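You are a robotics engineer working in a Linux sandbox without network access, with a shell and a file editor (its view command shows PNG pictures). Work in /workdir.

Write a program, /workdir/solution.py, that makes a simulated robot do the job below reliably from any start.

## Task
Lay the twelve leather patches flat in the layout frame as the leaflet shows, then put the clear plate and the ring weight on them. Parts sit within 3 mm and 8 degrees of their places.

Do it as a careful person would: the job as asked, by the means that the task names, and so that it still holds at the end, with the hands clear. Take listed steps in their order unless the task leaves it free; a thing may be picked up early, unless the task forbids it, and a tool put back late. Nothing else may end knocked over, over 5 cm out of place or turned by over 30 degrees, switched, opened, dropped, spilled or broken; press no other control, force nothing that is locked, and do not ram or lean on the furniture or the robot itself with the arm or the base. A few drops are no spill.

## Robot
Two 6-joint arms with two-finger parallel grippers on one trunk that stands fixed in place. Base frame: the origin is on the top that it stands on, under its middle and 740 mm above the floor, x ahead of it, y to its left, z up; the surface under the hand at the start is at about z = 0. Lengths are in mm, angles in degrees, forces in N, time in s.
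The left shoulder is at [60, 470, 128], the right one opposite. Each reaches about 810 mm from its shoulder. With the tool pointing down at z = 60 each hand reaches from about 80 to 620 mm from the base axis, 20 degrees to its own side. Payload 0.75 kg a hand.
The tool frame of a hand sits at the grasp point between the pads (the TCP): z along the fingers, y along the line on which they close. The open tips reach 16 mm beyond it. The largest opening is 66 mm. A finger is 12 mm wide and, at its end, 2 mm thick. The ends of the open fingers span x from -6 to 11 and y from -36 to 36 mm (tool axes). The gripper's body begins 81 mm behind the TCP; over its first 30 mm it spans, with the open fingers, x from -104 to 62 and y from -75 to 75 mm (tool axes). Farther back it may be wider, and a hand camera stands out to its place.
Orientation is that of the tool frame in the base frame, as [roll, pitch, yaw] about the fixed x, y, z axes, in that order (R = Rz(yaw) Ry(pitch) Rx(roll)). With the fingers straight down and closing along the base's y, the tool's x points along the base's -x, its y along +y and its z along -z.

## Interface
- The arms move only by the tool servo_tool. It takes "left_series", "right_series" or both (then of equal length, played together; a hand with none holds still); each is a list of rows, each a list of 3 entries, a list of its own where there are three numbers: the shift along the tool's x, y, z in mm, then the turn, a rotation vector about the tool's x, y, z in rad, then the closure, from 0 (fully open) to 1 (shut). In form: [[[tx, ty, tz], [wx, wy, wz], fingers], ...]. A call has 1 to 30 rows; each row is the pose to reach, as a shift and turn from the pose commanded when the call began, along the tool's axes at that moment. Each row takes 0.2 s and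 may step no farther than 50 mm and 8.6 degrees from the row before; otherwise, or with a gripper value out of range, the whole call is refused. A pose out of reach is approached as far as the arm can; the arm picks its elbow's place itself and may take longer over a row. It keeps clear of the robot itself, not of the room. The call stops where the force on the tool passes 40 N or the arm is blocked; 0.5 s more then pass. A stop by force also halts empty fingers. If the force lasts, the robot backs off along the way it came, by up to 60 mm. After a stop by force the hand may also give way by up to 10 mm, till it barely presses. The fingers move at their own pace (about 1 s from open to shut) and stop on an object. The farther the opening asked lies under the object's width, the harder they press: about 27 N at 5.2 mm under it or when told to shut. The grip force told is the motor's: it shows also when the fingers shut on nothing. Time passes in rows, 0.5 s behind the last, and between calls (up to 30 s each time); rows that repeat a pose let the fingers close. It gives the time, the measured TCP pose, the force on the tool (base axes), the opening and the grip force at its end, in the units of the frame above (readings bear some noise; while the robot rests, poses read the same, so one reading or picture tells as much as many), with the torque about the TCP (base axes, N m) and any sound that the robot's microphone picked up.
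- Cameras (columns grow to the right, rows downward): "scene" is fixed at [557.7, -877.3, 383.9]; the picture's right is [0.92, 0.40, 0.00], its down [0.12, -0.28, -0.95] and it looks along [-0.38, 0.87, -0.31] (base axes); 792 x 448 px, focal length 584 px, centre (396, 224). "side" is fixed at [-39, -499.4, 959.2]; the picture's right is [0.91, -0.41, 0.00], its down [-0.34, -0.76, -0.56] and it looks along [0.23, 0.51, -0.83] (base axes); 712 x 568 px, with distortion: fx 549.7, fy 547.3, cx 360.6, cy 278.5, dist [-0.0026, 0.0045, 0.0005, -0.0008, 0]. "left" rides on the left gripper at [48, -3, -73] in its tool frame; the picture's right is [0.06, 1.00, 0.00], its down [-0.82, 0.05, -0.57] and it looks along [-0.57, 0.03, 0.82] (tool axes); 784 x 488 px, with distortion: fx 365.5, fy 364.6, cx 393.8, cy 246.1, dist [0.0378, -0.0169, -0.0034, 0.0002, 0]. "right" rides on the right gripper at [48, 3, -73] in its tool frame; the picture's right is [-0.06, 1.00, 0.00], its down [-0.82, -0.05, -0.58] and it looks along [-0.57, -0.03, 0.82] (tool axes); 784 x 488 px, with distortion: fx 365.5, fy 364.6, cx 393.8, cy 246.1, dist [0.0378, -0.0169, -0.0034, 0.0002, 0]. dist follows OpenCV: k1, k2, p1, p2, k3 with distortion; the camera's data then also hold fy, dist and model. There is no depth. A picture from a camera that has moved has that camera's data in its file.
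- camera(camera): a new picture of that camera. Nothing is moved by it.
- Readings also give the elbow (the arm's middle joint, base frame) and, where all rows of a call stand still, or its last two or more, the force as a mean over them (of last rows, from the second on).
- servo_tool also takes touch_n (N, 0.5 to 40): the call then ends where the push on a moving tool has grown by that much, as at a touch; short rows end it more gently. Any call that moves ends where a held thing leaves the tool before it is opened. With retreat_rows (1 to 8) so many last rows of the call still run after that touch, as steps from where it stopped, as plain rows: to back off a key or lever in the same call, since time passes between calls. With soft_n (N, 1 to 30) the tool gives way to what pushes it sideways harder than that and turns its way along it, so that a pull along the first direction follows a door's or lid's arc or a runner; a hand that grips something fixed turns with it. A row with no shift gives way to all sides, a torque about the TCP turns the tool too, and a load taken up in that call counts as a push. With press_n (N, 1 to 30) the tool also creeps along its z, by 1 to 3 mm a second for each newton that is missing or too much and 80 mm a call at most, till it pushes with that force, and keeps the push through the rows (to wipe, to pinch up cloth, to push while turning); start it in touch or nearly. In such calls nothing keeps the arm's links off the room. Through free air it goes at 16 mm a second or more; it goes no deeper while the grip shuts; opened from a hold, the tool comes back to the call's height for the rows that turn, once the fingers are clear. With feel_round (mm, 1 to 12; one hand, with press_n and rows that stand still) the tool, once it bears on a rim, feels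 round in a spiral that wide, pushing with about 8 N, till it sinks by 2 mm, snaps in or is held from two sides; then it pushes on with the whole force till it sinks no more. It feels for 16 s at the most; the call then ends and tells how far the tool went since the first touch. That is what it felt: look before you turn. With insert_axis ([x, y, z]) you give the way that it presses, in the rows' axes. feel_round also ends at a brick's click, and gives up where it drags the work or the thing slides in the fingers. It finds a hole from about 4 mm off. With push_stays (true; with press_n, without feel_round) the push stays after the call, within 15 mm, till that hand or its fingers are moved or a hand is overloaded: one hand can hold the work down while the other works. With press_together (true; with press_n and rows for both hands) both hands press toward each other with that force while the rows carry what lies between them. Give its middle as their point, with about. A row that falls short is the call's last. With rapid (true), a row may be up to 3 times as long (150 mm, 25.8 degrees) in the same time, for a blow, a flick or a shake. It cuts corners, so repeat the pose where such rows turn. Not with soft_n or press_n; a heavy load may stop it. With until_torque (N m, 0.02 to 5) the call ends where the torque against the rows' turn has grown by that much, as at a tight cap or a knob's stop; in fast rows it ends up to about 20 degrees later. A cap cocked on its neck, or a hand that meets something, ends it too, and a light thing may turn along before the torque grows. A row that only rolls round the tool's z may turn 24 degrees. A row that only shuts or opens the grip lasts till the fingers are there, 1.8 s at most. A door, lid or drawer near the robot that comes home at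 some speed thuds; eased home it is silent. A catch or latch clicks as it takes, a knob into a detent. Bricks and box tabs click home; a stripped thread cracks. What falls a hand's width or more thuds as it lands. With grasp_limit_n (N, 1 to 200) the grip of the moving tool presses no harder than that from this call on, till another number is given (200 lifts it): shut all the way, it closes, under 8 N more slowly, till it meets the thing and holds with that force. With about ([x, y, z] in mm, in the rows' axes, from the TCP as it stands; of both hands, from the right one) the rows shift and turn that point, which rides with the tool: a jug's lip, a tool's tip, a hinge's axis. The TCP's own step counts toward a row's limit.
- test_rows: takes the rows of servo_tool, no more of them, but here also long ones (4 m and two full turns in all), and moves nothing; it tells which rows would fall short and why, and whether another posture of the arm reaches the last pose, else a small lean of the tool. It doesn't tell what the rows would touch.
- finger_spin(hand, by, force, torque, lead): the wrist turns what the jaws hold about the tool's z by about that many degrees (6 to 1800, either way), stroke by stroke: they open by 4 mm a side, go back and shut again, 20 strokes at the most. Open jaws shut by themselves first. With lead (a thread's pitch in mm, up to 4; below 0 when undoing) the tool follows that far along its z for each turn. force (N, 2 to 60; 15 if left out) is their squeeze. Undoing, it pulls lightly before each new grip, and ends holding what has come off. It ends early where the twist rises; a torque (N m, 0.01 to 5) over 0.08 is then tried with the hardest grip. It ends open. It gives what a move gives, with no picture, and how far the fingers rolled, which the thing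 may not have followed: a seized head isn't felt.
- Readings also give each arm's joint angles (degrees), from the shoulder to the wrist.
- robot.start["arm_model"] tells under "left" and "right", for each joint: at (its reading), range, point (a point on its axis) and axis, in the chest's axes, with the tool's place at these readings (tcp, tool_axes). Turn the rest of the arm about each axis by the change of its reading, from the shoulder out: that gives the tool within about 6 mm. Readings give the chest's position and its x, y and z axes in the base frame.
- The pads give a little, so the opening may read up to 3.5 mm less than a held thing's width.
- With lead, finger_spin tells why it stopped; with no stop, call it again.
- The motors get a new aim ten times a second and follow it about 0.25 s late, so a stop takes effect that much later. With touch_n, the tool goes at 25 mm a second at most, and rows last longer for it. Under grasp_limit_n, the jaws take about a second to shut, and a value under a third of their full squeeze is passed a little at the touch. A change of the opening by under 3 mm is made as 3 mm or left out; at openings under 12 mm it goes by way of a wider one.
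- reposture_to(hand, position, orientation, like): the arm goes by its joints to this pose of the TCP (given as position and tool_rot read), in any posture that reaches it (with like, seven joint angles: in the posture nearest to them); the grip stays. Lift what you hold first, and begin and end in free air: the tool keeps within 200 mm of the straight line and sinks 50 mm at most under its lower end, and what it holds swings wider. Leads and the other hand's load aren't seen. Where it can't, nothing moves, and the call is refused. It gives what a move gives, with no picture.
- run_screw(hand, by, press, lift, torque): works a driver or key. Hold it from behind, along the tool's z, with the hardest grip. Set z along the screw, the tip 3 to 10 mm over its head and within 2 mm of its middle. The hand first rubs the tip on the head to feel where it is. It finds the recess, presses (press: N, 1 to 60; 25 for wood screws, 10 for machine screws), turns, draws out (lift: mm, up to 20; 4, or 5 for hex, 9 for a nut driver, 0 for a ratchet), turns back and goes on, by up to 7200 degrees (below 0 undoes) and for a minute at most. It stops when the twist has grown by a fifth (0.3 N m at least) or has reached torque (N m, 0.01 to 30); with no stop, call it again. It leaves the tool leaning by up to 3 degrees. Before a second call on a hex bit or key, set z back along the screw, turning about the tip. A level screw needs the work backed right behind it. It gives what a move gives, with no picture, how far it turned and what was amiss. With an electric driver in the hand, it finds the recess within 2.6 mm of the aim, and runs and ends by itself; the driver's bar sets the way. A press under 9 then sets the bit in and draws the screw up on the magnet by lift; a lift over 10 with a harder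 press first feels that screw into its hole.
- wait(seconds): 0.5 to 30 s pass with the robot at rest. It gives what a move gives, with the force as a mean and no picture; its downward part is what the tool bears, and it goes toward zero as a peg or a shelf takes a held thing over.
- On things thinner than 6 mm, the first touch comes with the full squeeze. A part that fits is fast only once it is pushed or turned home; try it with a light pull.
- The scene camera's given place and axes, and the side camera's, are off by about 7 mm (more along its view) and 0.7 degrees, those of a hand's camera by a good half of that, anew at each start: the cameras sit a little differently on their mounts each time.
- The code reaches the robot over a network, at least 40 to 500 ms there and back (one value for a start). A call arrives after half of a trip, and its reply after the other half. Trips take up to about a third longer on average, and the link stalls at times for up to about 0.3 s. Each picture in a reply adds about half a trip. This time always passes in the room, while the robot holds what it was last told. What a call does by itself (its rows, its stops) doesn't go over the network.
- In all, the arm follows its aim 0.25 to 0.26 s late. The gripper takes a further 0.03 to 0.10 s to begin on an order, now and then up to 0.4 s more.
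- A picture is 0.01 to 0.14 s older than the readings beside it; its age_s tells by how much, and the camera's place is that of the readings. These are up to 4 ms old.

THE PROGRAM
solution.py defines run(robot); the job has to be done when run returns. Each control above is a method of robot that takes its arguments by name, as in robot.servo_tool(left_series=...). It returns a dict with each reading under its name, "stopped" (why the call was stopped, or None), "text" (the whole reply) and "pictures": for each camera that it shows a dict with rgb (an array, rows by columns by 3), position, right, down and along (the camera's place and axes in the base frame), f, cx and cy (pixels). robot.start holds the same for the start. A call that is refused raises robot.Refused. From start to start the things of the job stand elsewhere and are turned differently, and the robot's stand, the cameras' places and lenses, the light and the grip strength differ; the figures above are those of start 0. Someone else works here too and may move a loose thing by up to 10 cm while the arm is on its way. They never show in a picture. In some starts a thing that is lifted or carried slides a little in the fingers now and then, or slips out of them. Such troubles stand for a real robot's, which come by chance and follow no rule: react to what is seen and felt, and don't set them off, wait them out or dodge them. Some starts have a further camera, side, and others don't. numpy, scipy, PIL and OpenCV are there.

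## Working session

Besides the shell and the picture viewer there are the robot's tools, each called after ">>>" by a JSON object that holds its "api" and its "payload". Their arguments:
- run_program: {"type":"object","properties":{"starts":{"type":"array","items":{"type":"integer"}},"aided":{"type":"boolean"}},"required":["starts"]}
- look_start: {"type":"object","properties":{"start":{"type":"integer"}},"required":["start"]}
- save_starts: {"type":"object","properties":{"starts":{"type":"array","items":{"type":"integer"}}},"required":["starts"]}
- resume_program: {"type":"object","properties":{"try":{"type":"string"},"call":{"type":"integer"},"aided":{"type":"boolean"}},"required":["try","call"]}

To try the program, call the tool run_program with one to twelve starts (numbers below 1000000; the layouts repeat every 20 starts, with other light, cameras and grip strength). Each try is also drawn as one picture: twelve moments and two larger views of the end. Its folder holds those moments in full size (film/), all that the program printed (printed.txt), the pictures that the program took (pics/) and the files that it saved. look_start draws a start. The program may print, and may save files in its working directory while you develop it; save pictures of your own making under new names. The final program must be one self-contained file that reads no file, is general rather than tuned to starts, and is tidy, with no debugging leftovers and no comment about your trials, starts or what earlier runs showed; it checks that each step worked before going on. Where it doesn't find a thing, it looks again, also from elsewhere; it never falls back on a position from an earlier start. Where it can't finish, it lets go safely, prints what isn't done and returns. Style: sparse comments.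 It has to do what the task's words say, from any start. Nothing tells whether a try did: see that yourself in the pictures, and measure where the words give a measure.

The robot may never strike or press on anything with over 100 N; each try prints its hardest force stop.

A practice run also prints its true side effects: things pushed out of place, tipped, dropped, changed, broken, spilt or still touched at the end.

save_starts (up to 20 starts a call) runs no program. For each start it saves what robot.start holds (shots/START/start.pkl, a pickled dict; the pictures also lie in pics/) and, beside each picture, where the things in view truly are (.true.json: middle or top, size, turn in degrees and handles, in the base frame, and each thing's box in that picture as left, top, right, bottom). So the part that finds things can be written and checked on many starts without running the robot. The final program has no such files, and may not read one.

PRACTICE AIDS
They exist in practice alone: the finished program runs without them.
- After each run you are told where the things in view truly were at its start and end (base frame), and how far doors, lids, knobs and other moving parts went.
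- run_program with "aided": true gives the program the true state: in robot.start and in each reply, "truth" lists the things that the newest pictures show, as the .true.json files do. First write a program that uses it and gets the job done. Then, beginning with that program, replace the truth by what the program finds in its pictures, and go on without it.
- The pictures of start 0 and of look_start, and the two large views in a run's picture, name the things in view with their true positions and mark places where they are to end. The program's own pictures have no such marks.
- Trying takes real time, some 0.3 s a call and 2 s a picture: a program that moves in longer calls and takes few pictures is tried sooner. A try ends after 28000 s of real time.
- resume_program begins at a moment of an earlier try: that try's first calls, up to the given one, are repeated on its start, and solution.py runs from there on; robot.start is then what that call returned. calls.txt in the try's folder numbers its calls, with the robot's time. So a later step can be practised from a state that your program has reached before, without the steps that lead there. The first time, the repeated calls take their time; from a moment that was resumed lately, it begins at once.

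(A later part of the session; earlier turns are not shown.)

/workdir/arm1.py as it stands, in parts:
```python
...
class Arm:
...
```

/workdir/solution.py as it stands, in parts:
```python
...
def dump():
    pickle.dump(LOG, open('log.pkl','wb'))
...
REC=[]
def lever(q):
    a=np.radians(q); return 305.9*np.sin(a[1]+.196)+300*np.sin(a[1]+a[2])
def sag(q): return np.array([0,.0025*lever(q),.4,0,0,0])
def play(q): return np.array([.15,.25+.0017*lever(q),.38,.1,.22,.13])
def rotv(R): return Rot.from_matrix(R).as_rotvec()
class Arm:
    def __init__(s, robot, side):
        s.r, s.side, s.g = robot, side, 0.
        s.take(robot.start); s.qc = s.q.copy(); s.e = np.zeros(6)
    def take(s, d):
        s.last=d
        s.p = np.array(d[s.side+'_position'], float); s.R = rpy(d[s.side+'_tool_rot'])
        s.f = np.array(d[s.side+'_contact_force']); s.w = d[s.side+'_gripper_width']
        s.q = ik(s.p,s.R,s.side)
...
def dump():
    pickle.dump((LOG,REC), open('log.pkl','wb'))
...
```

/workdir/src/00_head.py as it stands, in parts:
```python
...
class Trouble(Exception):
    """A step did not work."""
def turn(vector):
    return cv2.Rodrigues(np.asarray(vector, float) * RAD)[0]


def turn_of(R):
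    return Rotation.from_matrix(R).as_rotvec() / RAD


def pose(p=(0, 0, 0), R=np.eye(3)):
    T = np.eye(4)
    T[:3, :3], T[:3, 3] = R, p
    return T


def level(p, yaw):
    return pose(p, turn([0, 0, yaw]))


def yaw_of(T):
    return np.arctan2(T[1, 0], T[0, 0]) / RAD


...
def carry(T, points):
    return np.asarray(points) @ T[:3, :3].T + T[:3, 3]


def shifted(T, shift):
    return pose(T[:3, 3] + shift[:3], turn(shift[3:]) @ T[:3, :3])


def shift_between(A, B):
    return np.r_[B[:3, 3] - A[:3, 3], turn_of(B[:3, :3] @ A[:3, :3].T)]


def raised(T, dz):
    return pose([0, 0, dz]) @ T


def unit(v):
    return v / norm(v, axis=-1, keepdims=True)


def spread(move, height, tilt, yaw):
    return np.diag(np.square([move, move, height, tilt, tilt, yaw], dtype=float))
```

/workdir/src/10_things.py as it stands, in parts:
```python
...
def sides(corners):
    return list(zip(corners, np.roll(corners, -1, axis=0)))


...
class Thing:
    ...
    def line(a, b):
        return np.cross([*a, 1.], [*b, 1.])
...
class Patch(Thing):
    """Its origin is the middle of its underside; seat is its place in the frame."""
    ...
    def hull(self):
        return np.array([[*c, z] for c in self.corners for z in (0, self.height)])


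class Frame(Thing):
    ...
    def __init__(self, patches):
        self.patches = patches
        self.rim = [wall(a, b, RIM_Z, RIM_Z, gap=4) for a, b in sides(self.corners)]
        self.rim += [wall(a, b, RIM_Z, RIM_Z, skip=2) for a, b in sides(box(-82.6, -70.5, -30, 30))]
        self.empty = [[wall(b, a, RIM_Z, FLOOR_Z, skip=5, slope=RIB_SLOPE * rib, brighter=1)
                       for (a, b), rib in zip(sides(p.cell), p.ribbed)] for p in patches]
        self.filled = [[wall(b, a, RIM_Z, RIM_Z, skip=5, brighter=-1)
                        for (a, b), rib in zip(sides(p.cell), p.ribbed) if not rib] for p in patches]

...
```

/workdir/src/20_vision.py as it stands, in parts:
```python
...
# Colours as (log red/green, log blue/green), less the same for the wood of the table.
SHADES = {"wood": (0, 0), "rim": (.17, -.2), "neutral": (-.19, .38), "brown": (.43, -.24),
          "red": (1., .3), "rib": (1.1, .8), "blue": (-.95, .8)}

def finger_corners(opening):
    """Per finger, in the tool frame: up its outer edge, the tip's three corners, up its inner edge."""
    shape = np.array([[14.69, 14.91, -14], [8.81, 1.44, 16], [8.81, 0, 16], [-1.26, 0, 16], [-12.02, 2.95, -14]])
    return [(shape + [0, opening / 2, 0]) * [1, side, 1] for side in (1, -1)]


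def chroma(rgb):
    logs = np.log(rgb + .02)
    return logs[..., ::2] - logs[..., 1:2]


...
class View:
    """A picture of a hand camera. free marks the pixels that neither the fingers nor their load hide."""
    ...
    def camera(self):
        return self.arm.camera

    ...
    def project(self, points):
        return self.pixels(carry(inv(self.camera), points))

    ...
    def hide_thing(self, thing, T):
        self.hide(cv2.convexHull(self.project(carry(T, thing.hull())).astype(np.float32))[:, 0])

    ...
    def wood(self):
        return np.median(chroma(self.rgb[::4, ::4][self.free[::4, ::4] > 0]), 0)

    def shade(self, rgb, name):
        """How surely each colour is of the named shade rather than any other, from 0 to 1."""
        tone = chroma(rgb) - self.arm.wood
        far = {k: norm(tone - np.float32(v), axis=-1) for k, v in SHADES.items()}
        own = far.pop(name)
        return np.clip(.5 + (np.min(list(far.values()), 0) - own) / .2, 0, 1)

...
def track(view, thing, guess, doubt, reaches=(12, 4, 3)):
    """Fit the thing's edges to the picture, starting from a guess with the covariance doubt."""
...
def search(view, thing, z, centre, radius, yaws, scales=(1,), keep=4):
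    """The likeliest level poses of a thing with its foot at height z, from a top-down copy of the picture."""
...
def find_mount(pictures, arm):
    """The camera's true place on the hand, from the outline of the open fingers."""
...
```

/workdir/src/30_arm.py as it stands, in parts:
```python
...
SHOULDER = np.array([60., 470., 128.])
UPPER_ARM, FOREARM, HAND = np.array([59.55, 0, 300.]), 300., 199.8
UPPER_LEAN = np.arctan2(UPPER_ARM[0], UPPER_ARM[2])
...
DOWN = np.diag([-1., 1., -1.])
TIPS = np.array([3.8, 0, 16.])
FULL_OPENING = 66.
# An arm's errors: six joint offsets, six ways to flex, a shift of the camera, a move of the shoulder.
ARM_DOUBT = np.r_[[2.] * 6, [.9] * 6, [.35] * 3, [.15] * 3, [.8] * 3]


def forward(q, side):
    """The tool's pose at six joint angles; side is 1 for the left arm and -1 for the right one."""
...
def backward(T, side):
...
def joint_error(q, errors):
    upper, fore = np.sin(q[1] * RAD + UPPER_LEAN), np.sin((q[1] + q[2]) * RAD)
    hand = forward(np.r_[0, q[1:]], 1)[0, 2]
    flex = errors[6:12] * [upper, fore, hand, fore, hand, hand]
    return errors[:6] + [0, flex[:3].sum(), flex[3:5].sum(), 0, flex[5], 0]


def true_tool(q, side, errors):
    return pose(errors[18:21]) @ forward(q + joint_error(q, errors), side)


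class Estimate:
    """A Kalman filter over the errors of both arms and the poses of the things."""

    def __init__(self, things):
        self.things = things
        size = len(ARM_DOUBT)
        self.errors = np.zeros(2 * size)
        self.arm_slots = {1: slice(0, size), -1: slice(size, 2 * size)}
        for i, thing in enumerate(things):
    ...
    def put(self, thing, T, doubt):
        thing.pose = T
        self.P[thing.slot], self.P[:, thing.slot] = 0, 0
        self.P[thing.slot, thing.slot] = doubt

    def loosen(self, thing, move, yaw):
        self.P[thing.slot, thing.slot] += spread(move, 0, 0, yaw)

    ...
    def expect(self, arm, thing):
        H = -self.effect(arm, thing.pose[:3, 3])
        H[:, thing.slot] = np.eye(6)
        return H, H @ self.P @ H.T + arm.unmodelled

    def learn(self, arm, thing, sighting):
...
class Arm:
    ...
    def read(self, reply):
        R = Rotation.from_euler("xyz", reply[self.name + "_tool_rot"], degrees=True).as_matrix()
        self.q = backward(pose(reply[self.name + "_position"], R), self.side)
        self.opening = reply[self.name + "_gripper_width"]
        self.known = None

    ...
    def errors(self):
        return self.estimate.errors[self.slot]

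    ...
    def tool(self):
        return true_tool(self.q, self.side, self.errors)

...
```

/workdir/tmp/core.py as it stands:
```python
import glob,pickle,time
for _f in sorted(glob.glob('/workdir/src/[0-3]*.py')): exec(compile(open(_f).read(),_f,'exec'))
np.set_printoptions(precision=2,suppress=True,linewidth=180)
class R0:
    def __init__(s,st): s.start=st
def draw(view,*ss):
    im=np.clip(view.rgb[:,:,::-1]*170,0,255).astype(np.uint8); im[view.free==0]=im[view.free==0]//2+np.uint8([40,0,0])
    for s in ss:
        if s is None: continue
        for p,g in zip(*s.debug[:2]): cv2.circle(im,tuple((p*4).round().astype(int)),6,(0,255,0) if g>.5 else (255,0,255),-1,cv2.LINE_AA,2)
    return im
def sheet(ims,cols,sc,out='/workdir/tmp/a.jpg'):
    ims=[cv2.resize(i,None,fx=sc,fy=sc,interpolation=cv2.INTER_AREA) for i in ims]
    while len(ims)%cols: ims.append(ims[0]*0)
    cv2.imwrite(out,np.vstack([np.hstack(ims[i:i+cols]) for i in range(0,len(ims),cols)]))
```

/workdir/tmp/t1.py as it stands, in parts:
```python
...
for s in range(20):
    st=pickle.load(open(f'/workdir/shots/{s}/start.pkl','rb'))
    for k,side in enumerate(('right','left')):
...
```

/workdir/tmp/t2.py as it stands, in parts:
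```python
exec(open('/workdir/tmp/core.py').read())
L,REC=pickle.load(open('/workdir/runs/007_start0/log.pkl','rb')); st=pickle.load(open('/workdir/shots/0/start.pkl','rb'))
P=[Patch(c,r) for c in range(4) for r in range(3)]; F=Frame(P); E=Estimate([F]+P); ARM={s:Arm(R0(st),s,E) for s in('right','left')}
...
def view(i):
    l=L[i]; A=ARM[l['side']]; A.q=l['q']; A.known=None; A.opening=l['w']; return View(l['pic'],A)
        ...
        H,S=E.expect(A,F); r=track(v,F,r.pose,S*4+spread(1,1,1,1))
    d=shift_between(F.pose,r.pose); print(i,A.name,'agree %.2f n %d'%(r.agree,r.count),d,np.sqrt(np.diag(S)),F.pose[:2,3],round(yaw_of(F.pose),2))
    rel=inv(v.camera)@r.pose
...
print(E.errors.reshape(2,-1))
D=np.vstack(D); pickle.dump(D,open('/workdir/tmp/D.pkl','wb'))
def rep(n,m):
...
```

```bash
cd /workdir; sed -i 's/slope=RIB_SLOPE \* rib, brighter=1)/slope=RIB_SLOPE * rib, brighter=int(rib))/; s/skip=5, brighter=-1)/skip=5)/' src/10_things.py
cat > tmp/t3.py <<'E'
s=open('/workdir/tmp/t2.py').read(); exec(s[:s.index('D=np.vstack')].replace("print(i,A.name","(i,A.name"))
ims=[];D=[]
for i0,rng in ((36,range(37,43)),(79,range(80,86))):
    v=view(i0); A=v.arm; rs=[]
    for k,p in enumerate(P):
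        if p.pose is not None: continue
        t=time.time(); H=search(v,p,17,(240,310*A.side),150,range(0,360,6),keep=3); out=[]
        for sc,T in H:
            r=track(v,p,T,spread(3,1,.3,4),(6,3,3))
            if r: out.append((round(float(r.agree),2),round(float(sc),2),round(r.share,2),r))
        out.sort(key=lambda o:-o[0]); print(k,p.name,round(time.time()-t,2),[(*o[:3],o[3].pose[:2,3].round(),round(yaw_of(o[3].pose))) for o in out])
        if out[0][0]>.75: r=out[0][3]; rs.append(r); E.put(p,level([*r.pose[:2,3],17],yaw_of(r.pose)),spread(20,.2,.1,10))
    ims.append(draw(v,*rs))
    for i in [i0,*rng]:
        v=view(i); rs=[]
        for k,p in enumerate(P):
            if p.pose is None: continue
            H,S=E.expect(A,p); r=track(v,p,p.pose,S,(8,3,3))
            if r is None or r.share<.5: continue
            print(i,k,round(r.agree,2),round(r.share,2),r.shift); rs.append(r)
            if r.agree>.6:
                px,good,res,b,pts,nrm=r.debug; loc=carry(inv(r.pose),pts); eye=carry(inv(r.pose),v.camera[:3,3])
                ed=p.edges; j=np.array([np.argmin(norm(ed.top[:,:2]-q[:2],axis=1)) for q in loc]); fac=ed.facing[j]
                pm=((v.project(pts+fac@r.pose[:3,:3].T)-v.project(pts))*nrm).sum(1); slope=((loc-eye)*fac).sum(1)/(eye[2]-loc[:,2])
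                en=np.array([np.argmax([f[:2]@(unit(b_-a_)[::-1]*[1,-1]) for a_,b_ in sides(p.corners)]) for f in fac])
                D.append(np.c_[0*en+k,en,p.ribbed[en],res/pm,slope,(ed.top[j]*ed.along[j]).sum(1),b])
                E.learn(A,p,r)
        if i!=i0: ims.append(draw(v,*rs))
D=np.vstack(D)
for k in range(12): print(k,[ (int(P[k].ribbed[e]),np.median(D[(D[:,0]==k)&(D[:,1]==e),3]).round(2).item()) for e in range(4)])
from scipy.optimize import least_squares
for rb in (0,1):
  for sg in (1,-1):
    d=D[(D[:,2]==rb)&(D[:,4]*sg>0)]; print(rb,sg,len(d),least_squares(lambda x:d[:,3]-x[0]-x[1]*d[:,4],[0,0.],loss='cauchy',f_scale=.1).x)
sheet([ims[i] for i in (0,1,2,7,8,9)],2,1)
E
python3 tmp/t3.py
```

```text
[array([ 0.18, -0.32], dtype=float32), array([ 0.16, -0.33], dtype=float32)]
search None
search 0.2246806
search 0.3715435
[[-0.3   0.25  0.52  0.79 -0.06  2.71  0.2   0.09  0.15 -0.4   0.58 -0.19  0.03  0.1   0.16  0.1  -0.22 -0.03 -0.02  0.36 -0.48]
 [-0.49  0.88  0.15  0.21  0.96  2.65  0.15 -0.84 -0.05  0.19  0.15 -0.13 -0.21 -0.13  0.13 -0.1  -0.05  0.03  0.02 -0.35 -0.65]]
0 black patch of column 1 0.13 [(0.78, 1.84, np.float64(1.0), array([ 195., -319.]), 10), (0.52, 1.41, np.float64(1.0), array([ 191., -240.]), 176), (0.34, 1.53, np.float64(1.0), array([ 196., -403.]), -15)]
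1 grey patch of column 1 0.13 [(0.63, 1.71, np.float64(0.88), array([ 199., -406.]), 178), (0.42, 1.49, np.float64(1.0), array([ 191., -321.]), -170), (0.38, 1.39, np.float64(1.0), array([ 200., -320.]), -156)]
2 brown patch of column 1 0.13 [(0.37, 0.84, np.float64(1.0), array([ 201., -402.]), 177), (0.17, 0.97, np.float64(1.0), array([ 191., -234.]), -171), (0.0, 0.95, np.float64(1.0), array([ 270., -316.]), 6)]
3 red patch of column 2 0.14 [(0.24, 0.85, np.float64(0.95), array([ 199., -404.]), -175), (0.11, 0.94, np.float64(1.0), array([ 193., -234.]), 16), (0.0, 0.93, np.float64(1.0), array([ 272., -316.]), -174)]
4 black patch of column 2 0.14 [(0.53, 1.71, np.float64(0.89), array([ 199., -405.]), 0), (0.41, 1.54, np.float64(1.0), array([ 198., -317.]), -177), (0.37, 1.38, np.float64(1.0), array([ 187., -236.]), 96)]
5 grey patch of column 2 0.13 [(0.58, 1.56, np.float64(1.0), array([ 193., -316.]), -170), (0.38, 1.37, np.float64(1.0), array([ 144., -457.]), 0), (0.17, 1.34, np.float64(1.0), array([ 200., -401.]), 151)]
6 brown patch of column 3 0.13 [(0.2, 0.95, np.float64(0.83), array([ 273., -401.]), 7), (0.08, 0.94, np.float64(1.0), array([ 196., -320.]), 13), (0.06, 0.86, np.float64(0.55), array([ 270., -238.]), -91)]
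7 red patch of column 3 0.13 [(0.06, 0.88, np.float64(1.0), array([ 193., -319.]), 6), (0.03, 0.86, np.float64(1.0), array([ 193., -238.]), 180), (0.0, 0.84, np.float64(1.0), array([ 276., -394.]), 174)]
8 black patch of column 3 0.13 [(0.54, 1.61, np.float64(1.0), array([ 193., -233.]), -84), (0.49, 1.88, np.float64(1.0), array([ 200., -404.]), -104), (0.47, 1.51, np.float64(1.0), array([ 196., -317.]), 105)]
9 black patch of column 4 0.13 [(0.82, 1.77, np.float64(1.0), array([ 192., -234.]), 9), (0.62, 1.84, np.float64(0.97), array([ 201., -403.]), 0), (0.38, 1.48, np.float64(1.0), array([ 198., -320.]), 11)]
10 grey patch of column 4 0.13 [(0.79, 1.96, np.float64(0.97), array([ 199., -405.]), -2), (0.51, 1.47, np.float64(1.0), array([ 189., -238.]), 8), (0.41, 1.54, np.float64(1.0), array([ 198., -317.]), -158)]
11 red patch of column 4 0.13 [(0.07, 0.94, np.float64(1.0), array([ 195., -321.]), 22), (0.04, 0.89, np.float64(1.0), array([ 192., -238.]), -173), (0.0, 0.87, np.float64(1.0), array([ 270., -316.]), 6)]
36 0 0.78 1.0 [ 0.1   0.01 -0.58  0.01 -0.03 -0.05]
36 9 0.74 1.0 [ 0.41 -0.27 -0.49 -0.03 -0.01 -0.13]
36 10 0.85 0.97 [ 0.22 -0.21 -0.23  0.03 -0.03 -0.32]
37 0 0.98 1.0 [-0.73  0.28 -2.19 -0.06  0.1   0.  ]
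37 9 0.98 0.89 [-1.06  1.38 -0.93 -0.16  0.02  0.12]
37 10 1.0 0.54 [-0.44  0.3  -0.54  0.06 -0.01  0.53]
41 0 0.76 0.58 [-0.21  0.15 -0.36  0.05  0.01 -0.06]
41 9 1.0 1.0 [ 0.06  0.19 -1.03 -0.05  0.06 -0.01]
42 0 0.98 0.8 [ 0.2   0.29 -0.42 -0.07 -0.02  0.02]
42 10 1.0 1.0 [ 0.51 -0.23  0.06 -0.01 -0.05  0.28]
1 grey patch of column 1 0.14 [(0.96, 1.97, np.float64(1.0), array([195., 216.]), -14), (0.44, 1.42, np.float64(1.0), array([196., 394.]), -101), (0.32, 1.35, np.float64(1.0), array([186., 215.]), 171)]
2 brown patch of column 1 0.13 [(0.63, 1.21, np.float64(1.0), array([199., 307.]), 11), (0.54, 1.19, np.float64(0.62), array([267., 223.]), -70), (0.53, 1.18, np.float64(1.0), array([278., 301.]), 172)]
3 red patch of column 2 0.13 [(0.98, 1.98, np.float64(1.0), array([274., 300.]), -7), (0.47, 1.52, np.float64(1.0), array([195., 302.]), 23), (0.35, 1.27, np.float64(1.0), array([283., 299.]), 103)]
4 black patch of column 2 0.14 [(0.63, 1.86, np.float64(1.0), array([195., 215.]), 171), (0.52, 1.46, np.float64(1.0), array([196., 393.]), -176), (0.46, 1.36, np.float64(1.0), array([195., 383.]), -19)]
5 grey patch of column 2 0.14 [(1.0, 1.98, np.float64(1.0), array([201., 389.]), -11), (0.62, 1.45, np.float64(1.0), array([202., 398.]), -11), (0.33, 1.49, np.float64(1.0), array([199., 378.]), -14)]
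6 brown patch of column 3 0.13 [(0.48, 1.22, np.float64(1.0), array([201., 304.]), -173), (0.39, 1.15, np.float64(1.0), array([274., 304.]), -91), (0.31, 1.04, np.float64(1.0), array([281., 304.]), 157)]
7 red patch of column 3 0.13 [(0.44, 1.64, np.float64(1.0), array([271., 301.]), -102), (0.42, 1.54, np.float64(1.0), array([197., 304.]), 179), (0.35, 1.35, np.float64(1.0), array([281., 300.]), 71)]
8 black patch of column 3 0.13 [(0.53, 1.81, np.float64(1.0), array([198., 215.]), -113), (0.52, 1.5, np.float64(1.0), array([204., 391.]), 92), (0.33, 1.4, np.float64(1.0), array([189., 215.]), 78)]
11 red patch of column 4 0.13 [(0.98, 1.87, np.float64(1.0), array([198., 303.]), 8), (0.38, 1.51, np.float64(1.0), array([274., 295.]), 178), (0.36, 1.4, np.float64(1.0), array([277., 304.]), 164)]
79 1 0.96 1.0 [-0.11 -0.15 -1.74  0.16  0.14 -0.11]
79 3 1.0 1.0 [ 1.28 -0.55  0.04  0.   -0.    0.05]
79 5 1.0 1.0 [ 0.91 -0.3  -0.49 -0.02 -0.03 -0.01]
79 11 0.98 1.0 [ 0.89 -0.5  -0.72  0.03  0.03  0.09]
80 1 1.0 1.0 [-1.86 -1.11 -0.73  0.05  0.01  0.14]
80 11 1.0 0.59 [-0.36 -0.88 -0.79 -0.08 -0.03 -0.15]
81 3 0.76 1.0 [-1.45  0.46 -0.59  0.1   0.1  -0.16]
82 5 0.9 1.0 [-0.18 -1.05  0.51 -0.02 -0.04  0.08]
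82 11 1.0 0.98 [-0.36 -0.71 -0.13  0.05 -0.02 -0.03]
83 3 0.92 0.62 [ 0.28 -0.3   0.26  0.03 -0.03 -0.02]
84 3 1.0 0.83 [-1.    0.85 -0.77  0.05  0.14 -0.11]
85 1 0.96 0.83 [ 0.58 -0.82  0.78 -0.1  -0.12  0.08]
85 3 0.79 1.0 [ 0.26 -0.52  0.35 -0.01 -0.01 -0.04]
85 5 1.0 0.54 [-0.08 -0.44 -0.07 -0.    0.    0.06]
85 11 1.0 1.0 [ 0.12  0.17 -0.38  0.01  0.02  0.03]
0 [(1, -0.24), (1, -0.12), (0, -0.09), (0, -0.03)]
1 [(1, -0.19), (1, 0.06), (0, -0.1), (1, 0.01)]
2 [(1, nan), (0, nan), (0, nan), (1, nan)]
3 [(1, 0.41), (1, -0.17), (1, 0.14), (0, -0.1)]
4 [(1, nan), (1, nan), (1, nan), (1, nan)]
5 [(1, 0.22), (0, -0.1), (1, 0.02), (1, -0.02)]
6 [(1, nan), (1, nan), (1, nan), (0, nan)]
7 [(1, nan), (1, nan), (1, nan), (1, nan)]
8 [(1, nan), (0, nan), (1, nan), (1, nan)]
9 [(0, -0.16), (1, -0.12), (1, -0.05), (0, -0.04)]
10 [(0, -0.14), (1, 0.06), (1, -0.22), (1, 0.03)]
11 [(0, -0.07), (0, -0.1), (1, -0.15), (1, -0.02)]
0 1 252 [-0.08  0.05]
0 -1 268 [-0.09 -0.02]
1 1 600 [-0.07  0.03]
1 -1 324 [0.1  0.43]
numpy/_core/fromnumeric.py:3860: RuntimeWarning: Mean of empty slice.
  return _methods._mean(a, axis=axis, dtype=dtype,
numpy/_core/_methods.py:144: RuntimeWarning: invalid value encountered in scalar divide
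  ret = ret.dtype.type(ret / rcount)
```

View /workdir/tmp/a.jpg

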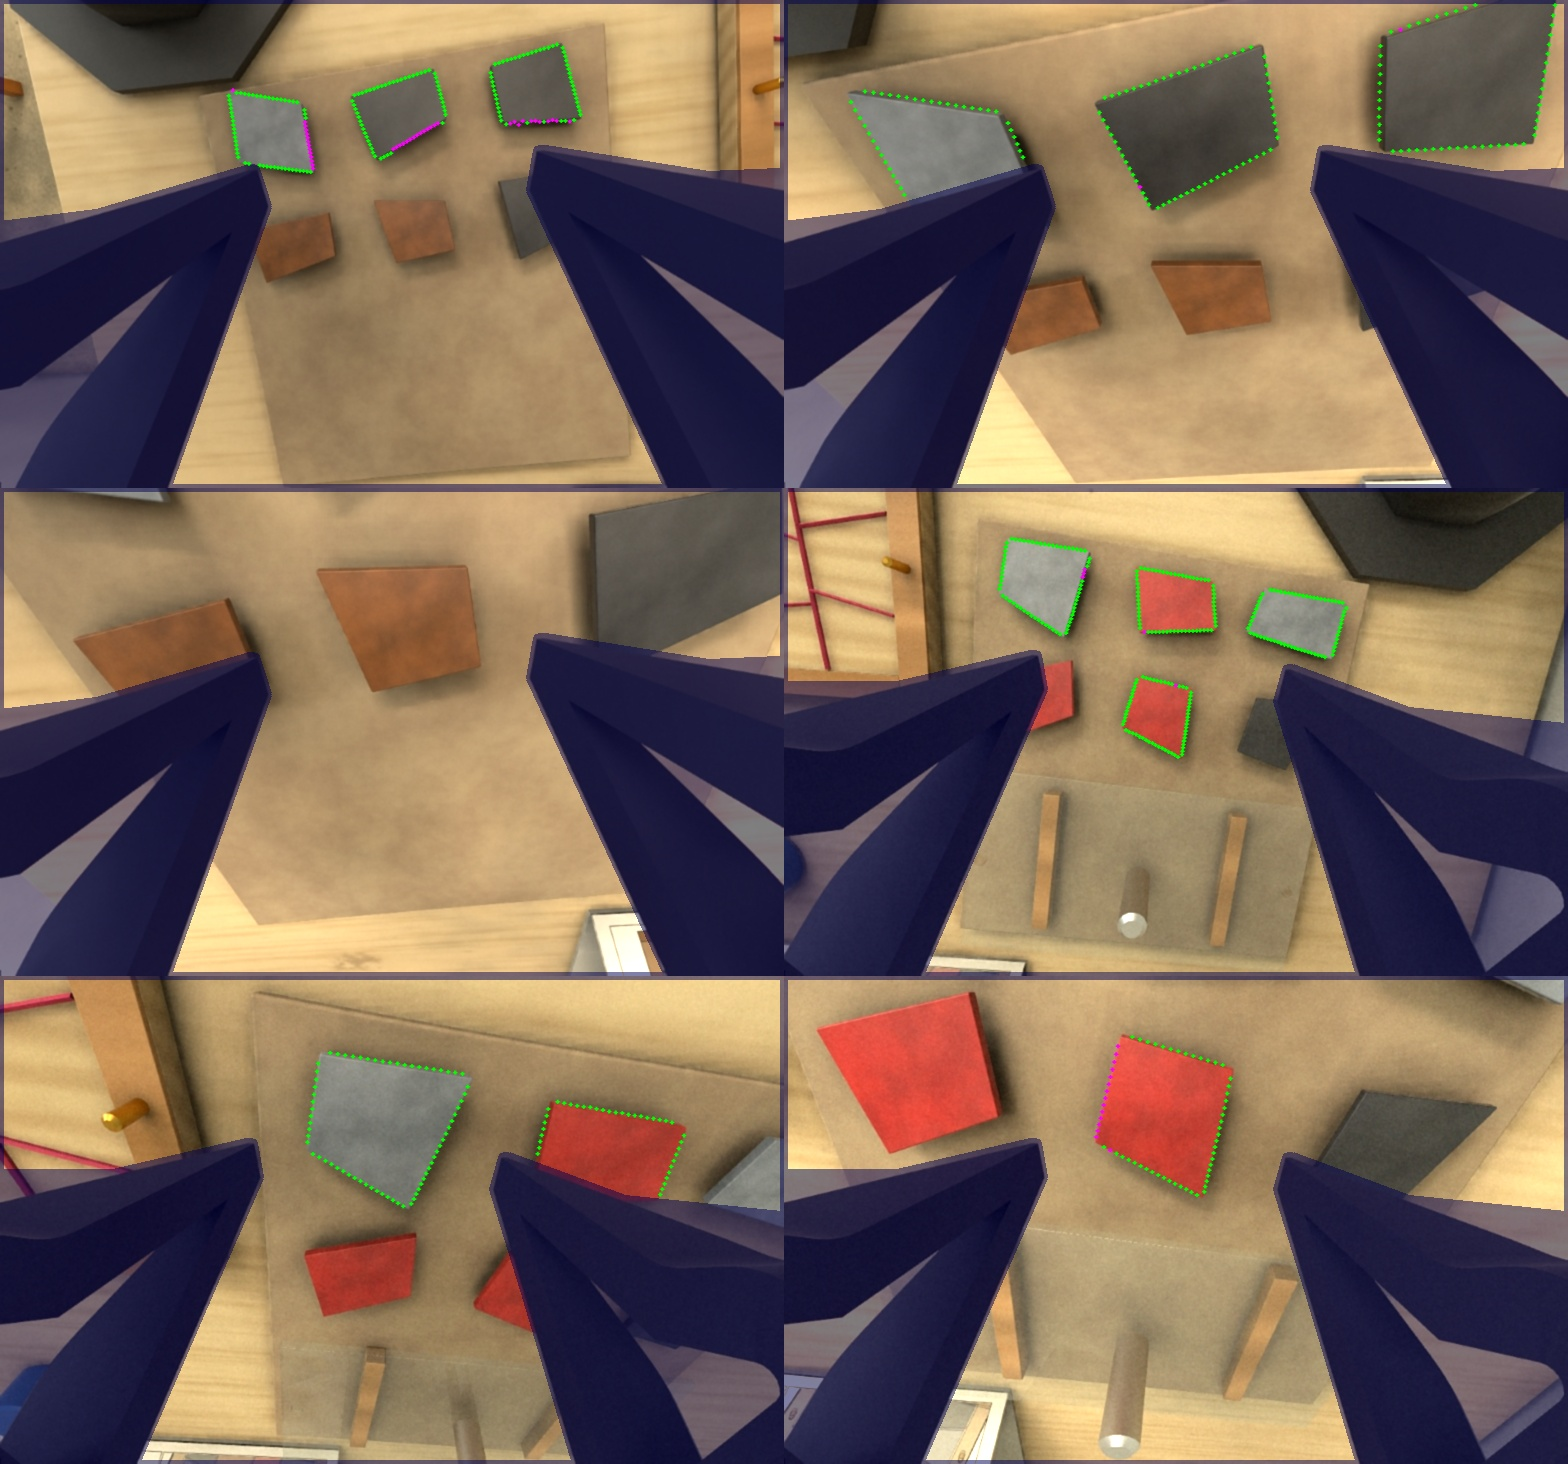

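```bash
cd /workdir; cat > tmp/t4.py <<'E'
exec(open('/workdir/tmp/core.py').read())
W=np.zeros((900,1200,3),np.uint8)+255
def plot(v,wood):
    rgb=cv2.GaussianBlur(v.rgb,(0,0),1.5); c=chroma(rgb)-wood; g=cv2.morphologyEx(c,cv2.MORPH_GRADIENT,np.ones((5,5))).max(2); m=(v.free>0)&(g<.12); m[200:,:]&=(c[200:,:,0]<-.5)
    x=np.clip((c[m][:,0]+1.5)*400,0,1199).astype(int); y=np.clip((1.4-c[m][:,1])*400,0,899).astype(int)
    W[y,x]=np.clip(rgb[m][:,::-1]*np.exp([-wood[1]-.33,0,-wood[0]+.17])*190,0,255)
for s in range(20):
    st=pickle.load(open(f'/workdir/shots/{s}/start.pkl','rb'))
    for k,side in enumerate(('right','left')):
        E=Estimate([]); A=Arm(R0(st),side,E); A.mount,ok=find_mount([st['pictures'][side]],A); v=View(st['pictures'][side],A)
        c=chroma(v.rgb[:150]).reshape(-1,2); c=c[c[:,0]-c[:,1]>np.percentile(c[:,0]-c[:,1],40)]; w=np.median(c,0); print(s,side[0],w,end='; '); plot(v,w)
for a in np.arange(-1.5,1.5,.5): cv2.line(W,(int((a+1.5)*400),0),(int((a+1.5)*400),900),(200,200,200)); cv2.putText(W,str(a),(int((a+1.5)*400),890),0,.5,(0,0,0))
for a in np.arange(-.5,1.5,.5): cv2.line(W,(0,int((1.4-a)*400)),(1200,int((1.4-a)*400)),(200,200,200)); cv2.putText(W,str(a),(5,int((1.4-a)*400)),0,.5,(0,0,0))
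cv2.imwrite('/workdir/tmp/a.png',W)
E
python3 tmp/t4.py
```

```text
0 r [ 0.18 -0.34]; 0 l [ 0.17 -0.38]; 1 r [ 0.18 -0.31]; 1 l [ 0.15 -0.35]; 2 r [ 0.13 -0.26]; 2 l [ 0.11 -0.26]; 3 r [ 0.13 -0.23]; 3 l [ 0.12 -0.25]; 4 r [ 0.14 -0.29]; 4 l [ 0.13 -0.26]; 5 r [ 0.2  -0.36]; 5 l [ 0.22 -0.37]; 6 r [ 0.17 -0.29]; 6 l [ 0.18 -0.32]; 7 r [ 0.15 -0.22]; 7 l [ 0.16 -0.27]; 8 r [ 0.14 -0.32]; 8 l [ 0.1  -0.28]; 9 r [ 0.13 -0.32]; 9 l [ 0.16 -0.33]; 10 r [ 0.14 -0.23]; 10 l [ 0.13 -0.26]; 11 r [ 0.1  -0.29]; 11 l [ 0.12 -0.28]; 12 r [ 0.15 -0.27]; 12 l [ 0.14 -0.25]; 13 r [ 0.19 -0.35]; 13 l [ 0.15 -0.35]; 14 r [ 0.18 -0.25]; 14 l [ 0.14 -0.26]; 15 r [ 0.12 -0.18]; 15 l [ 0.1  -0.19]; 16 r [ 0.35 -0.38]; 16 l [ 0.18 -0.28]; 17 r [ 0.11 -0.21]; 17 l [ 0.16 -0.27]; 18 r [ 0.12 -0.24]; 18 l [ 0.14 -0.3 ]; 19 r [ 0.09 -0.18]; 19 l [ 0.13 -0.22]; 
```

View /workdir/tmp/a.png

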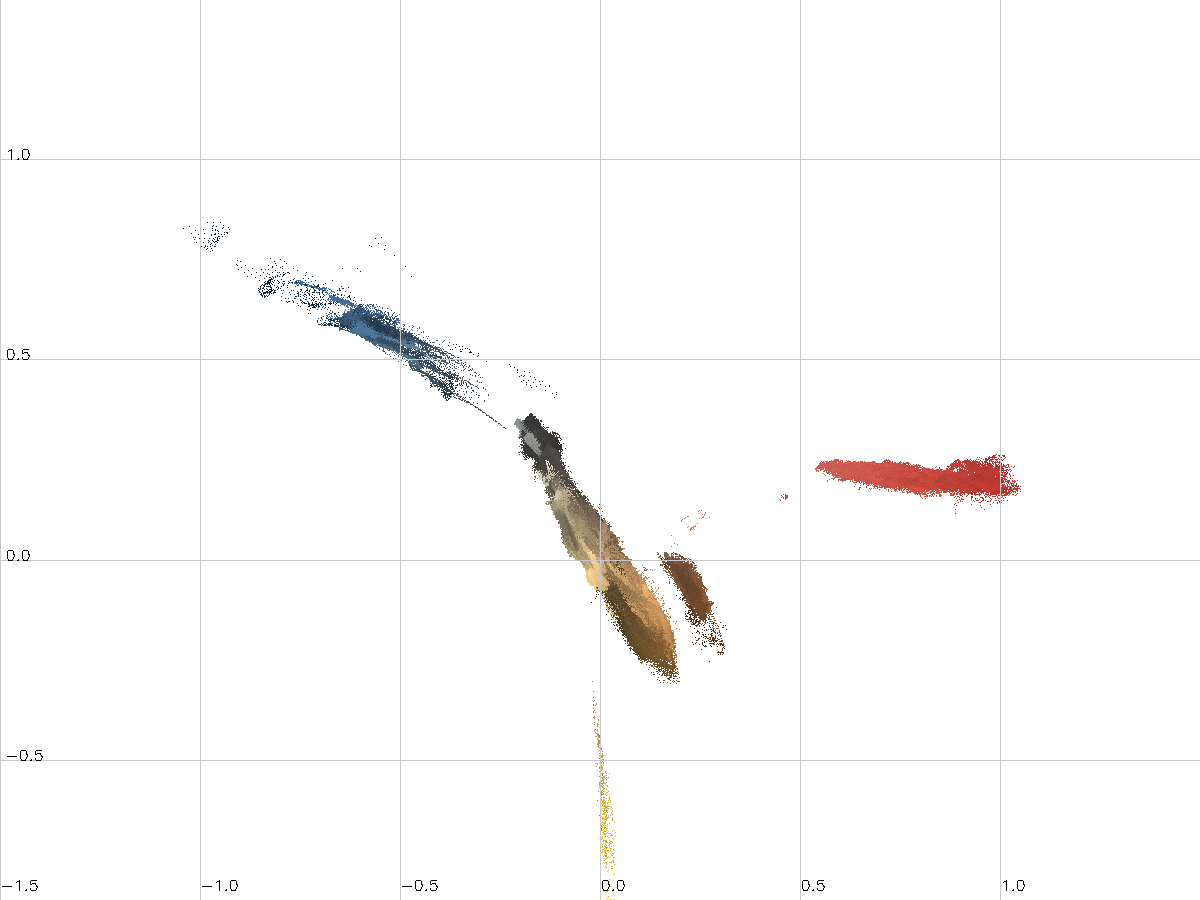

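```bash
cd /workdir; python3 - <<'E'
import re
s=open('src/20_vision.py').read()
a=s.index('SHADES ='); b=s.index('def finger_corners')
s=s[:a]+'''SHADES = {"wood": (0, .02), "rim": (.11, -.17), "neutral": (-.16, .29), "brown": (.23, -.07),
          "red": (.7, .2), "rib": (.7, .52), "blue": (-.5, .5)}


'''+s[b:]
s=s.replace("- own) / .2, 0, 1)","- own) / .12, 0, 1)")
open('src/20_vision.py','w').write(s)
E
cat > src/35_move.py <<'E'
    def joints_for(self, T):
        true = q = backward(pose(-self.errors[18:21]) @ T, self.side)
        for _ in range(3):
            q = true - joint_error(q, self.errors)
        return q

    def reaches(self, T, bend=36):
        q = self.joints_for(T)
        return q[2] > bend and 12 < q[4] < 120 and abs(q[3]) < 80 and abs(q[5]) < 166

    def off_the_wall(self, T):
        """T, leaned as far as needed to keep the upper arm from swinging out behind the shoulder."""
        outward = unit(np.r_[T[:2, 3] - SHOULDER[:2] * [1, self.side], 0])
        for _ in range(60):
            swing, lift = self.joints_for(T)[:2] * RAD
            if (20 - UPPER_ARM[2] * np.sin(lift)) * np.sin(swing) + 30 * np.cos(swing) < BACK_ROOM:
                break
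            T = shifted(T, np.r_[0, 0, 0, np.cross([0, 0, .5], outward)])
        return T

    def send(self, aims, **options):
        origin = inv(forward(self.aim, self.side))
        rows = [origin @ forward(q, self.side) for q in aims]
        rows = [[T[:3, 3].tolist(), (turn_of(T[:3, :3]) * RAD).tolist(), self.closure] for T in rows]
        reply = self.robot.servo_tool(**{self.name + "_series": rows}, **options)
        self.read(reply)
        self.aim = aims[-1]
        if reply["stopped"] and "commanded pose is now the measured" in reply["stopped"]:
            self.aim = self.q.copy()
        return reply["stopped"]

    def follow(self, path):
        """Run through joint angles, aiming beyond them by the play and the sag of the joints."""
        bias = np.clip(self.q - self.aim + self.lag - sag(self.q), -WINDUP, WINDUP)
        lag, last, aims = self.lag, self.q, []
        for q in path:
            lag = np.clip(lag + (q - last) * play(q) / .05, -play(q), play(q))
            aims.append(q + lag - sag(q) - bias)
            last = q
        for i in range(0, len(aims), 24):
            stopped = self.send(aims[i:i + 24])
            if stopped:
                self.lag = np.zeros(6)
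                raise Trouble("%s arm: %s" % (self.name, stopped))
        self.lag = np.clip(lag + last - self.q, -play(last), play(last))

    def move(self, *goals, step=28.):
        """Straight lines through the goals, the wrist rolling by the way that is open to it."""
        path, here, q0 = [], self.tool, self.q
        for goal in goals:
            if not self.reaches(goal, bend=18):
                raise Trouble("the %s arm cannot reach %s" % (self.name, goal[:3, 3].round()))
            q1 = self.joints_for(goal)
            lean = np.cross(here[:3, 2], goal[:3, 2])
            lean = lean * np.arcsin(min(norm(lean), 1)) / max(norm(lean), 1e-9) / RAD
            turning = norm(lean) + abs(q1[5] - q0[5] - q1[0] + q0[0]) + abs(q1[3] - q0[3]) / 2
            count = int(max(norm(goal[:3, 3] - here[:3, 3]) / step, turning / 5, abs(q1 - q0).max() / 6)) + 1
            for part in np.arange(1, count + 1) / count:
                q = self.joints_for(self.off_the_wall(shifted(here, np.r_[goal[:3, 3] - here[:3, 3], lean] * part)))
                path.append(np.r_[q[:5], q0[5] + (q1[5] - q0[5]) * part])
            here, q0 = goal, q1
        self.follow(path)

    def settle(self, goal, across=1., height=1., angle=1., tries=8, point=TIPS):
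        """Correct by the readings till a point of the tool is at its place in the goal."""
        for attempt in range(tries + 1):
            miss = shift_between(self.tool @ pose(point), goal @ pose(point))
            if norm(miss[:2]) < across and abs(miss[2]) < height and abs(miss[5]) < angle and norm(miss[3:5]) < 1.2:
                return True
            if attempt == tries:
                return False
            if norm(miss[:2]) < 2 and abs(miss[2]) < height and norm(miss[3:5]) < .8:
                self.follow([self.by_wrist(miss, point)])
            else:
                self.move(goal, step=8.)

    def by_wrist(self, miss, point):
        """Joint angles that mend a small miss with the wrist alone, which is finer than the arm."""
        here = self.tool @ pose(point)
        J = [shift_between(here, true_tool(self.q + e, self.side, self.errors) @ pose(point)) for e in np.eye(6)[3:] * .1]
        return self.q + np.r_[0, 0, 0, .1 * np.linalg.solve(np.array(J).T[[0, 1, 5]], miss[[0, 1, 5]])]

    def grip(self, opening, **options):
        self.closure = float(np.clip(1 - opening / FULL_OPENING, 0, 1))
        self.send([self.aim] * 2, **options)

    def look(self):
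        return View(self.robot.camera(camera=self.name)["pictures"][self.name], self)


E
python3 - <<'E'
s=open('/workdir/src/30_arm.py').read()
s=s.replace('''class Estimate:''','''def lever(q):
    return norm(UPPER_ARM) * np.sin(q[1] * RAD + UPPER_LEAN) + FOREARM * np.sin((q[1] + q[2]) * RAD)


def sag(q):
    return np.array([0, .0025 * lever(q), .4, 0, 0, 0])


def play(q):
    return np.array([.15, .25 + .0017 * lever(q), .38, .1, .22, .13])


class Estimate:''')
s=s.replace("FULL_OPENING = 66.\n","FULL_OPENING = 66.\nBACK_ROOM = 103.\nWINDUP = 2.5\n")
s=s.rstrip()+'\n\n'
open('/workdir/src/30_arm.py','w').write(s)
E
cat > src/40_job.py <<'E'
# ---------------------------------------------------------------- the job

CARRY_Z = 46.


def hand_pose(tips, yaw=0., pitch=0.):
    """The tool pointing down with its fingertips there; a pitch below 0 makes the camera look more steeply."""
    return pose(tips, turn([0, 0, yaw]) @ turn([0, -pitch, 0]) @ DOWN) @ pose(-TIPS)


def tips_of(T):
    return carry(T, TIPS)


def at_height(T, z):
    return raised(T, z - tips_of(T)[2])


def room_inside(polygon, points):
    """How far each point lies inside a counter-clockwise convex polygon; below 0 when outside."""
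    return np.min([(points - a) @ (unit(b - a)[::-1] * [-1, 1]) for a, b in sides(polygon)], 0)


def patch_grips(patch):
    """Ways to hold a patch by two opposite edges: (cost, tool pose in the patch's frame, width)."""
    edges, grips = sides(patch.corners), []
    for flat in range(4):
        (a, b), (c, d) = edges[flat], edges[flat - 2]
        near, far = unit(b - a)[::-1] * [1, -1], unit(d - c)[::-1] * [1, -1]
        wedge = np.arccos(-near @ far) / RAD
        if flat not in (2, 3):
            continue
        ends = np.array([near * (a @ near), -near * (c @ far) / (-near @ far)])
        width = norm(ends[0] - ends[1]) + 5 * np.tan(wedge * RAD)
        for sign in (1, -1):
            yaw = np.arctan2(-sign * near[0], sign * near[1]) / RAD
            cost = wedge + 4 * max(width - 56, 0) + abs(yaw) / 8
            grips.append((cost, hand_pose([*ends.mean(0), 0], yaw), width))
    return sorted(grips, key=lambda grip: grip[0])


class Job:
    def __init__(self, robot):
        self.robot = robot
        self.patches = [Patch(column, row) for column in range(4) for row in range(3)]
        self.frame = Frame(self.patches)
        self.estimate = Estimate([self.frame, *self.patches])
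        self.arms = [Arm(robot, name, self.estimate) for name in ("right", "left")]
        self.pedestals = []

    def sight(self, view, thing, reaches=(10, 4, 3)):
        """Follow a thing from where it should be. Gives its pose as this picture shows it, or None."""
        doubt = self.estimate.expect(view.arm, thing)[1]
        seen = track(view, thing, thing.pose, doubt, reaches)
        if not seen or seen.agree < .7 or seen.share < .15:
            return None
        if seen.shift @ inv(doubt) @ seen.shift > 30:
            self.estimate.loosen(thing, 10, 5)
        return self.accept(view, thing, seen)

    def accept(self, view, thing, seen):
        local = inv(view.camera) @ seen.pose
        self.estimate.learn(view.arm, thing, seen)
        return view.camera @ local

    def discover(self, view, thing, z, centre, radius):
        is_frame = thing is self.frame
        yaws, scales = (range(-36, 37, 3), (.92, .96, 1, 1.04, 1.08)) if is_frame else (range(0, 360, 6), (1,))
        doubt = spread(6, 8, 3, 3) if is_frame else spread(3, 2, .5, 4)
        trials = [track(view, thing, T, doubt, (16, 8, 4, 3) if is_frame else (6, 3, 3))
                  for score, T in search(view, thing, z, centre, radius, yaws, scales) if score > (.5 if is_frame else 1.3)]
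        seen = max([t for t in trials if t and t.share > (.25 if is_frame else .75)], key=lambda t: t.agree, default=None)
        if not seen or seen.agree < .72:
            return None
        self.estimate.put(thing, level([*seen.pose[:2, 3], z], yaw_of(seen.pose)), spread(50, .2, .05, 20))
        return self.accept(view, thing, seen)

    def see(self, view, thing):
        return next((T for T in [self.sight(view, thing)] if T is not None), None) if thing.pose is not None else None

    def see_frame(self, view):
        T = self.see(view, self.frame)
        if T is None:
            centre = (280, 20) if self.frame.pose is None else self.frame.pose[:2, 3]
            T = self.discover(view, self.frame, 0, centre, 140)
        if T is None:
            raise Trouble("frame not seen")
        return T

    def travel(self, arm, goal):
        here = arm.tool
        low = [raised(T, max(0, CARRY_Z - tips_of(T)[2])) for T in (here, goal)]
        arm.move(*([low[0]] if tips_of(here)[2] < CARRY_Z - 5 else []), low[1], *([goal] if tips_of(goal)[2] < CARRY_Z else []))

    def park(self, arm):
        self.travel(arm, hand_pose([280, 300 * arm.side, 130]))

    def use(self, arm):
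        for other in self.arms:
            if other is not arm and other.tool[1, 3] * other.side < 260:
                self.park(other)

    def survey(self, arm):
        self.use(arm)
        arm.mount, fit = find_mount([self.robot.start["pictures"][arm.name]], arm)
        self.travel(arm, hand_pose([280, 20, 150], 0, -20))
        view = arm.look()
        arm.wood = view.wood()
        self.see_frame(view)
        for place, yaw, pitch in (((-10, 0, 70), 0, 0), ((0, 110 * arm.side, 90), -50 * arm.side, 0)):
            goal = hand_pose(carry(self.frame.pose, place), yaw, pitch)
            if arm.reaches(goal):
                self.travel(arm, goal)
                self.see_frame(arm.look())
        for x in (240, 320):
            self.travel(arm, hand_pose([x, 310 * arm.side, 150], 0, -10))
            view = arm.look()
            for patch in self.patches:
                if patch.pose is None and self.discover(view, patch, PEDESTAL_Z, (x, 310 * arm.side), 180) is not None:
                    self.pedestals.append(patch.pose[:2, 3])

    def measure_hold(self, view, thing, hold, doubt):
        arm = view.arm
        seen = track(view, thing, arm.tool @ hold, doubt, (16, 8, 4, 3))
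        if not seen or seen.agree < .6:
            raise Trouble("not held")
        return inv(arm.tool) @ seen.pose

    def pick(self, arm, patch, grip, width):
        arm.closure = max(0., 1 - (width + 14) / FULL_OPENING)
        self.travel(arm, arm.off_the_wall(at_height(patch.pose @ grip, CARRY_Z + 4)))
        view = arm.look()
        T = self.sight(view, patch)
        if T is None:
            T = self.discover(view, patch, patch.pose[2, 3], patch.pose[:2, 3], 110)
        if T is None:
            raise Trouble("patch not seen")
        T = patch.pose
        goal = arm.off_the_wall(raised(T @ grip, -.8 if T[2, 3] > 12 else .5))
        arm.move(raised(goal, 10), step=12.)
        arm.settle(raised(goal, 10), 1.5, 2.5, 1.5)
        arm.settle(goal, 1., .6, 1.)
        arm.grip(0, grasp_limit_n=12)
        hold = inv(arm.tool) @ T
        arm.move(at_height(arm.tool, CARRY_Z), step=12.)
        return self.measure_hold(arm.look(), patch, hold, spread(2, 1.5, 3, 5))

    def release(self, arm, opening):
        arm.grip(opening)
        arm.move(raised(arm.tool, 8), at_height(arm.tool, CARRY_Z + 4), step=12.)

    def lay(self, arm, patch, hold, width):
        self.travel(arm, at_height(self.frame.pose @ patch.seat @ inv(hold), CARRY_Z))
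        for attempt in range(4):
            view = arm.look()
            hold = self.measure_hold(view, patch, hold, spread(.5, .3, .5, .7))
            view.hide_thing(patch, arm.tool @ hold)
            seat = self.see_frame(view) @ patch.seat
            goal = seat @ inv(hold)
            goal = raised(goal, seat[2, 3] + 3.6 - min(tips_of(goal)[2], seat[2, 3]))
            miss = shift_between(arm.tool @ hold, goal @ hold)
            print("   miss", miss)
            if norm(miss[:2]) < .55 and abs(miss[2]) < 1.2 and abs(miss[5]) < .6:
                break
            if attempt == 0:
                arm.move(raised(goal, 7), step=12.)
                arm.settle(raised(goal, 7), 1.2, 2.5, 1.5, point=hold[:3, 3])
            arm.settle(goal, .35, .9, .35, point=hold[:3, 3])
        self.release(arm, width + 3)
        patch.laid = True
        view = arm.look()
        seat = self.see_frame(view) @ patch.seat
        seen = track(view, patch, seat, spread(1, .5, 1.5, 2), (6, 3, 3))
        print("   laid", seen.agree, shift_between(pose(), inv(seat) @ seen.pose),
              room_inside(patch.cell, carry(patch.seat @ inv(seat) @ seen.pose, patch.hull())[:, :2]).min())
        patch.pose = None

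    def relay_spot(self):
        spots = np.array([[x, y] for x in range(40, 470, 10) for y in range(-130, 140, 10)], float)
        room = [-room_inside(self.frame.corners, carry(inv(self.frame.pose), np.c_[spots, np.zeros(len(spots))])[:, :2]) - 50,
                norm(spots, axis=1) - 115, *[norm(spots - p, axis=1) - 100 for p in self.pedestals],
                *[560 - norm(spots - SHOULDER[:2] * [1, side], axis=1) for side in (1, -1)]]
        return spots[np.argmax(np.min(room, 0))]

    def do_patch(self, patch):
        while not patch.laid:
            seat = self.frame.pose @ patch.seat
            grips = patch_grips(patch)
            options = [(arm, g, w) for c, g, w in grips for arm in self.arms if arm.reaches(patch.pose @ g)]
            direct = [o for o in options if o[0].reaches(raised(seat @ o[1], 30))]
            arm, grip, width = (direct or options)[0]
            print(patch.name, arm.name, "direct" if direct else "relay", round(width, 1))
            self.use(arm)
            hold = self.pick(arm, patch, grip, width)
            print("   hold", shift_between(pose(), grip @ hold), arm.opening)
            if direct:
                self.lay(arm, patch, hold, width)
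            else:
                goal = level([*self.relay_spot(), 0], yaw_of(seat)) @ inv(hold)
                goal = raised(goal, 1 - min(tips_of(goal)[2], 0))
                self.travel(arm, raised(goal, 10))
                arm.settle(goal, 3, .9, 3)
                T = arm.tool @ hold
                self.release(arm, width + 12)
                self.estimate.put(patch, level([*T[:2, 3], 0], yaw_of(T)), spread(2, .2, .05, 3))


def run(robot):
    job = Job(robot)
    for arm in job.arms:
        job.survey(arm)
    print([None if p.pose is None else p.pose[:2, 3].round() for p in job.patches])
    for patch in job.patches:
        job.do_patch(patch)
    arm = job.arms[1]
    job.use(arm)
    for x, z in ((0, 120), (0, 60), (50, 60)):
        job.travel(arm, hand_pose(carry(job.frame.pose, [x, 0, z]), 0, -10))
        job.see_frame(arm.look())
    job.park(arm)
E
cat > src/90_debug.py <<'E'


# ================= debug wrapper
import pickle, traceback
np.set_printoptions(precision=2, suppress=True, linewidth=200)
_run = run
class _Log:
    def __init__(s, robot):
        s.r, s.start, s.Refused, s.log, s.n = robot, robot.start, robot.Refused, [], 0
        s.log.append(('start', None, s.strip(robot.start)))
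    def strip(s, d):
        d = dict(d); d['pictures'] = {k: {a: b for a, b in v.items() if a != 'rgb'} for k, v in d.get('pictures', {}).items()}; d.pop('text', None)
        return d
    def __getattr__(s, name):
        def f(**kw):
            d = getattr(s.r, name)(**kw); s.n += 1; s.log.append((name, kw, s.strip(d)))
            if name == 'camera': print('      [pic %d]' % s.n)
            elif d.get('stopped'): print('      [call %d] %s' % (s.n, d['stopped']))
            return d
        return f
_settle = Arm.settle
def _s(self, goal, *a, **k):
    n = self.robot.n; ok = _settle(self, goal, *a, **k); p = pose(k.get('point', TIPS))
    print('      settle', ok, self.robot.n - n, shift_between(self.tool @ p, goal @ p)); return ok
Arm.settle = _s
def run(robot):
    L = _Log(robot)
    try: _run(L)
    except Exception: traceback.print_exc(file=__import__('sys').stdout)
    finally: pickle.dump(L.log, open('log.pkl', 'wb'))
E
cat > mk.sh <<'E'
#!/bin/bash
# mk.sh [final]
cd /workdir; if [ "$1" = final ]; then cat src/[0-8]*.py > solution.py; else cat src/[0-9]*.py $1 > solution.py; fi
E
./mk.sh; python3 -c "import solution"; python3 tmp/t3.py 2>&1 | grep -v "^[0-9]* [0-9]* " | cut -c1-150 | tail -42
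```

```text
Traceback (most recent call last):
IndentationError: unexpected indent
```

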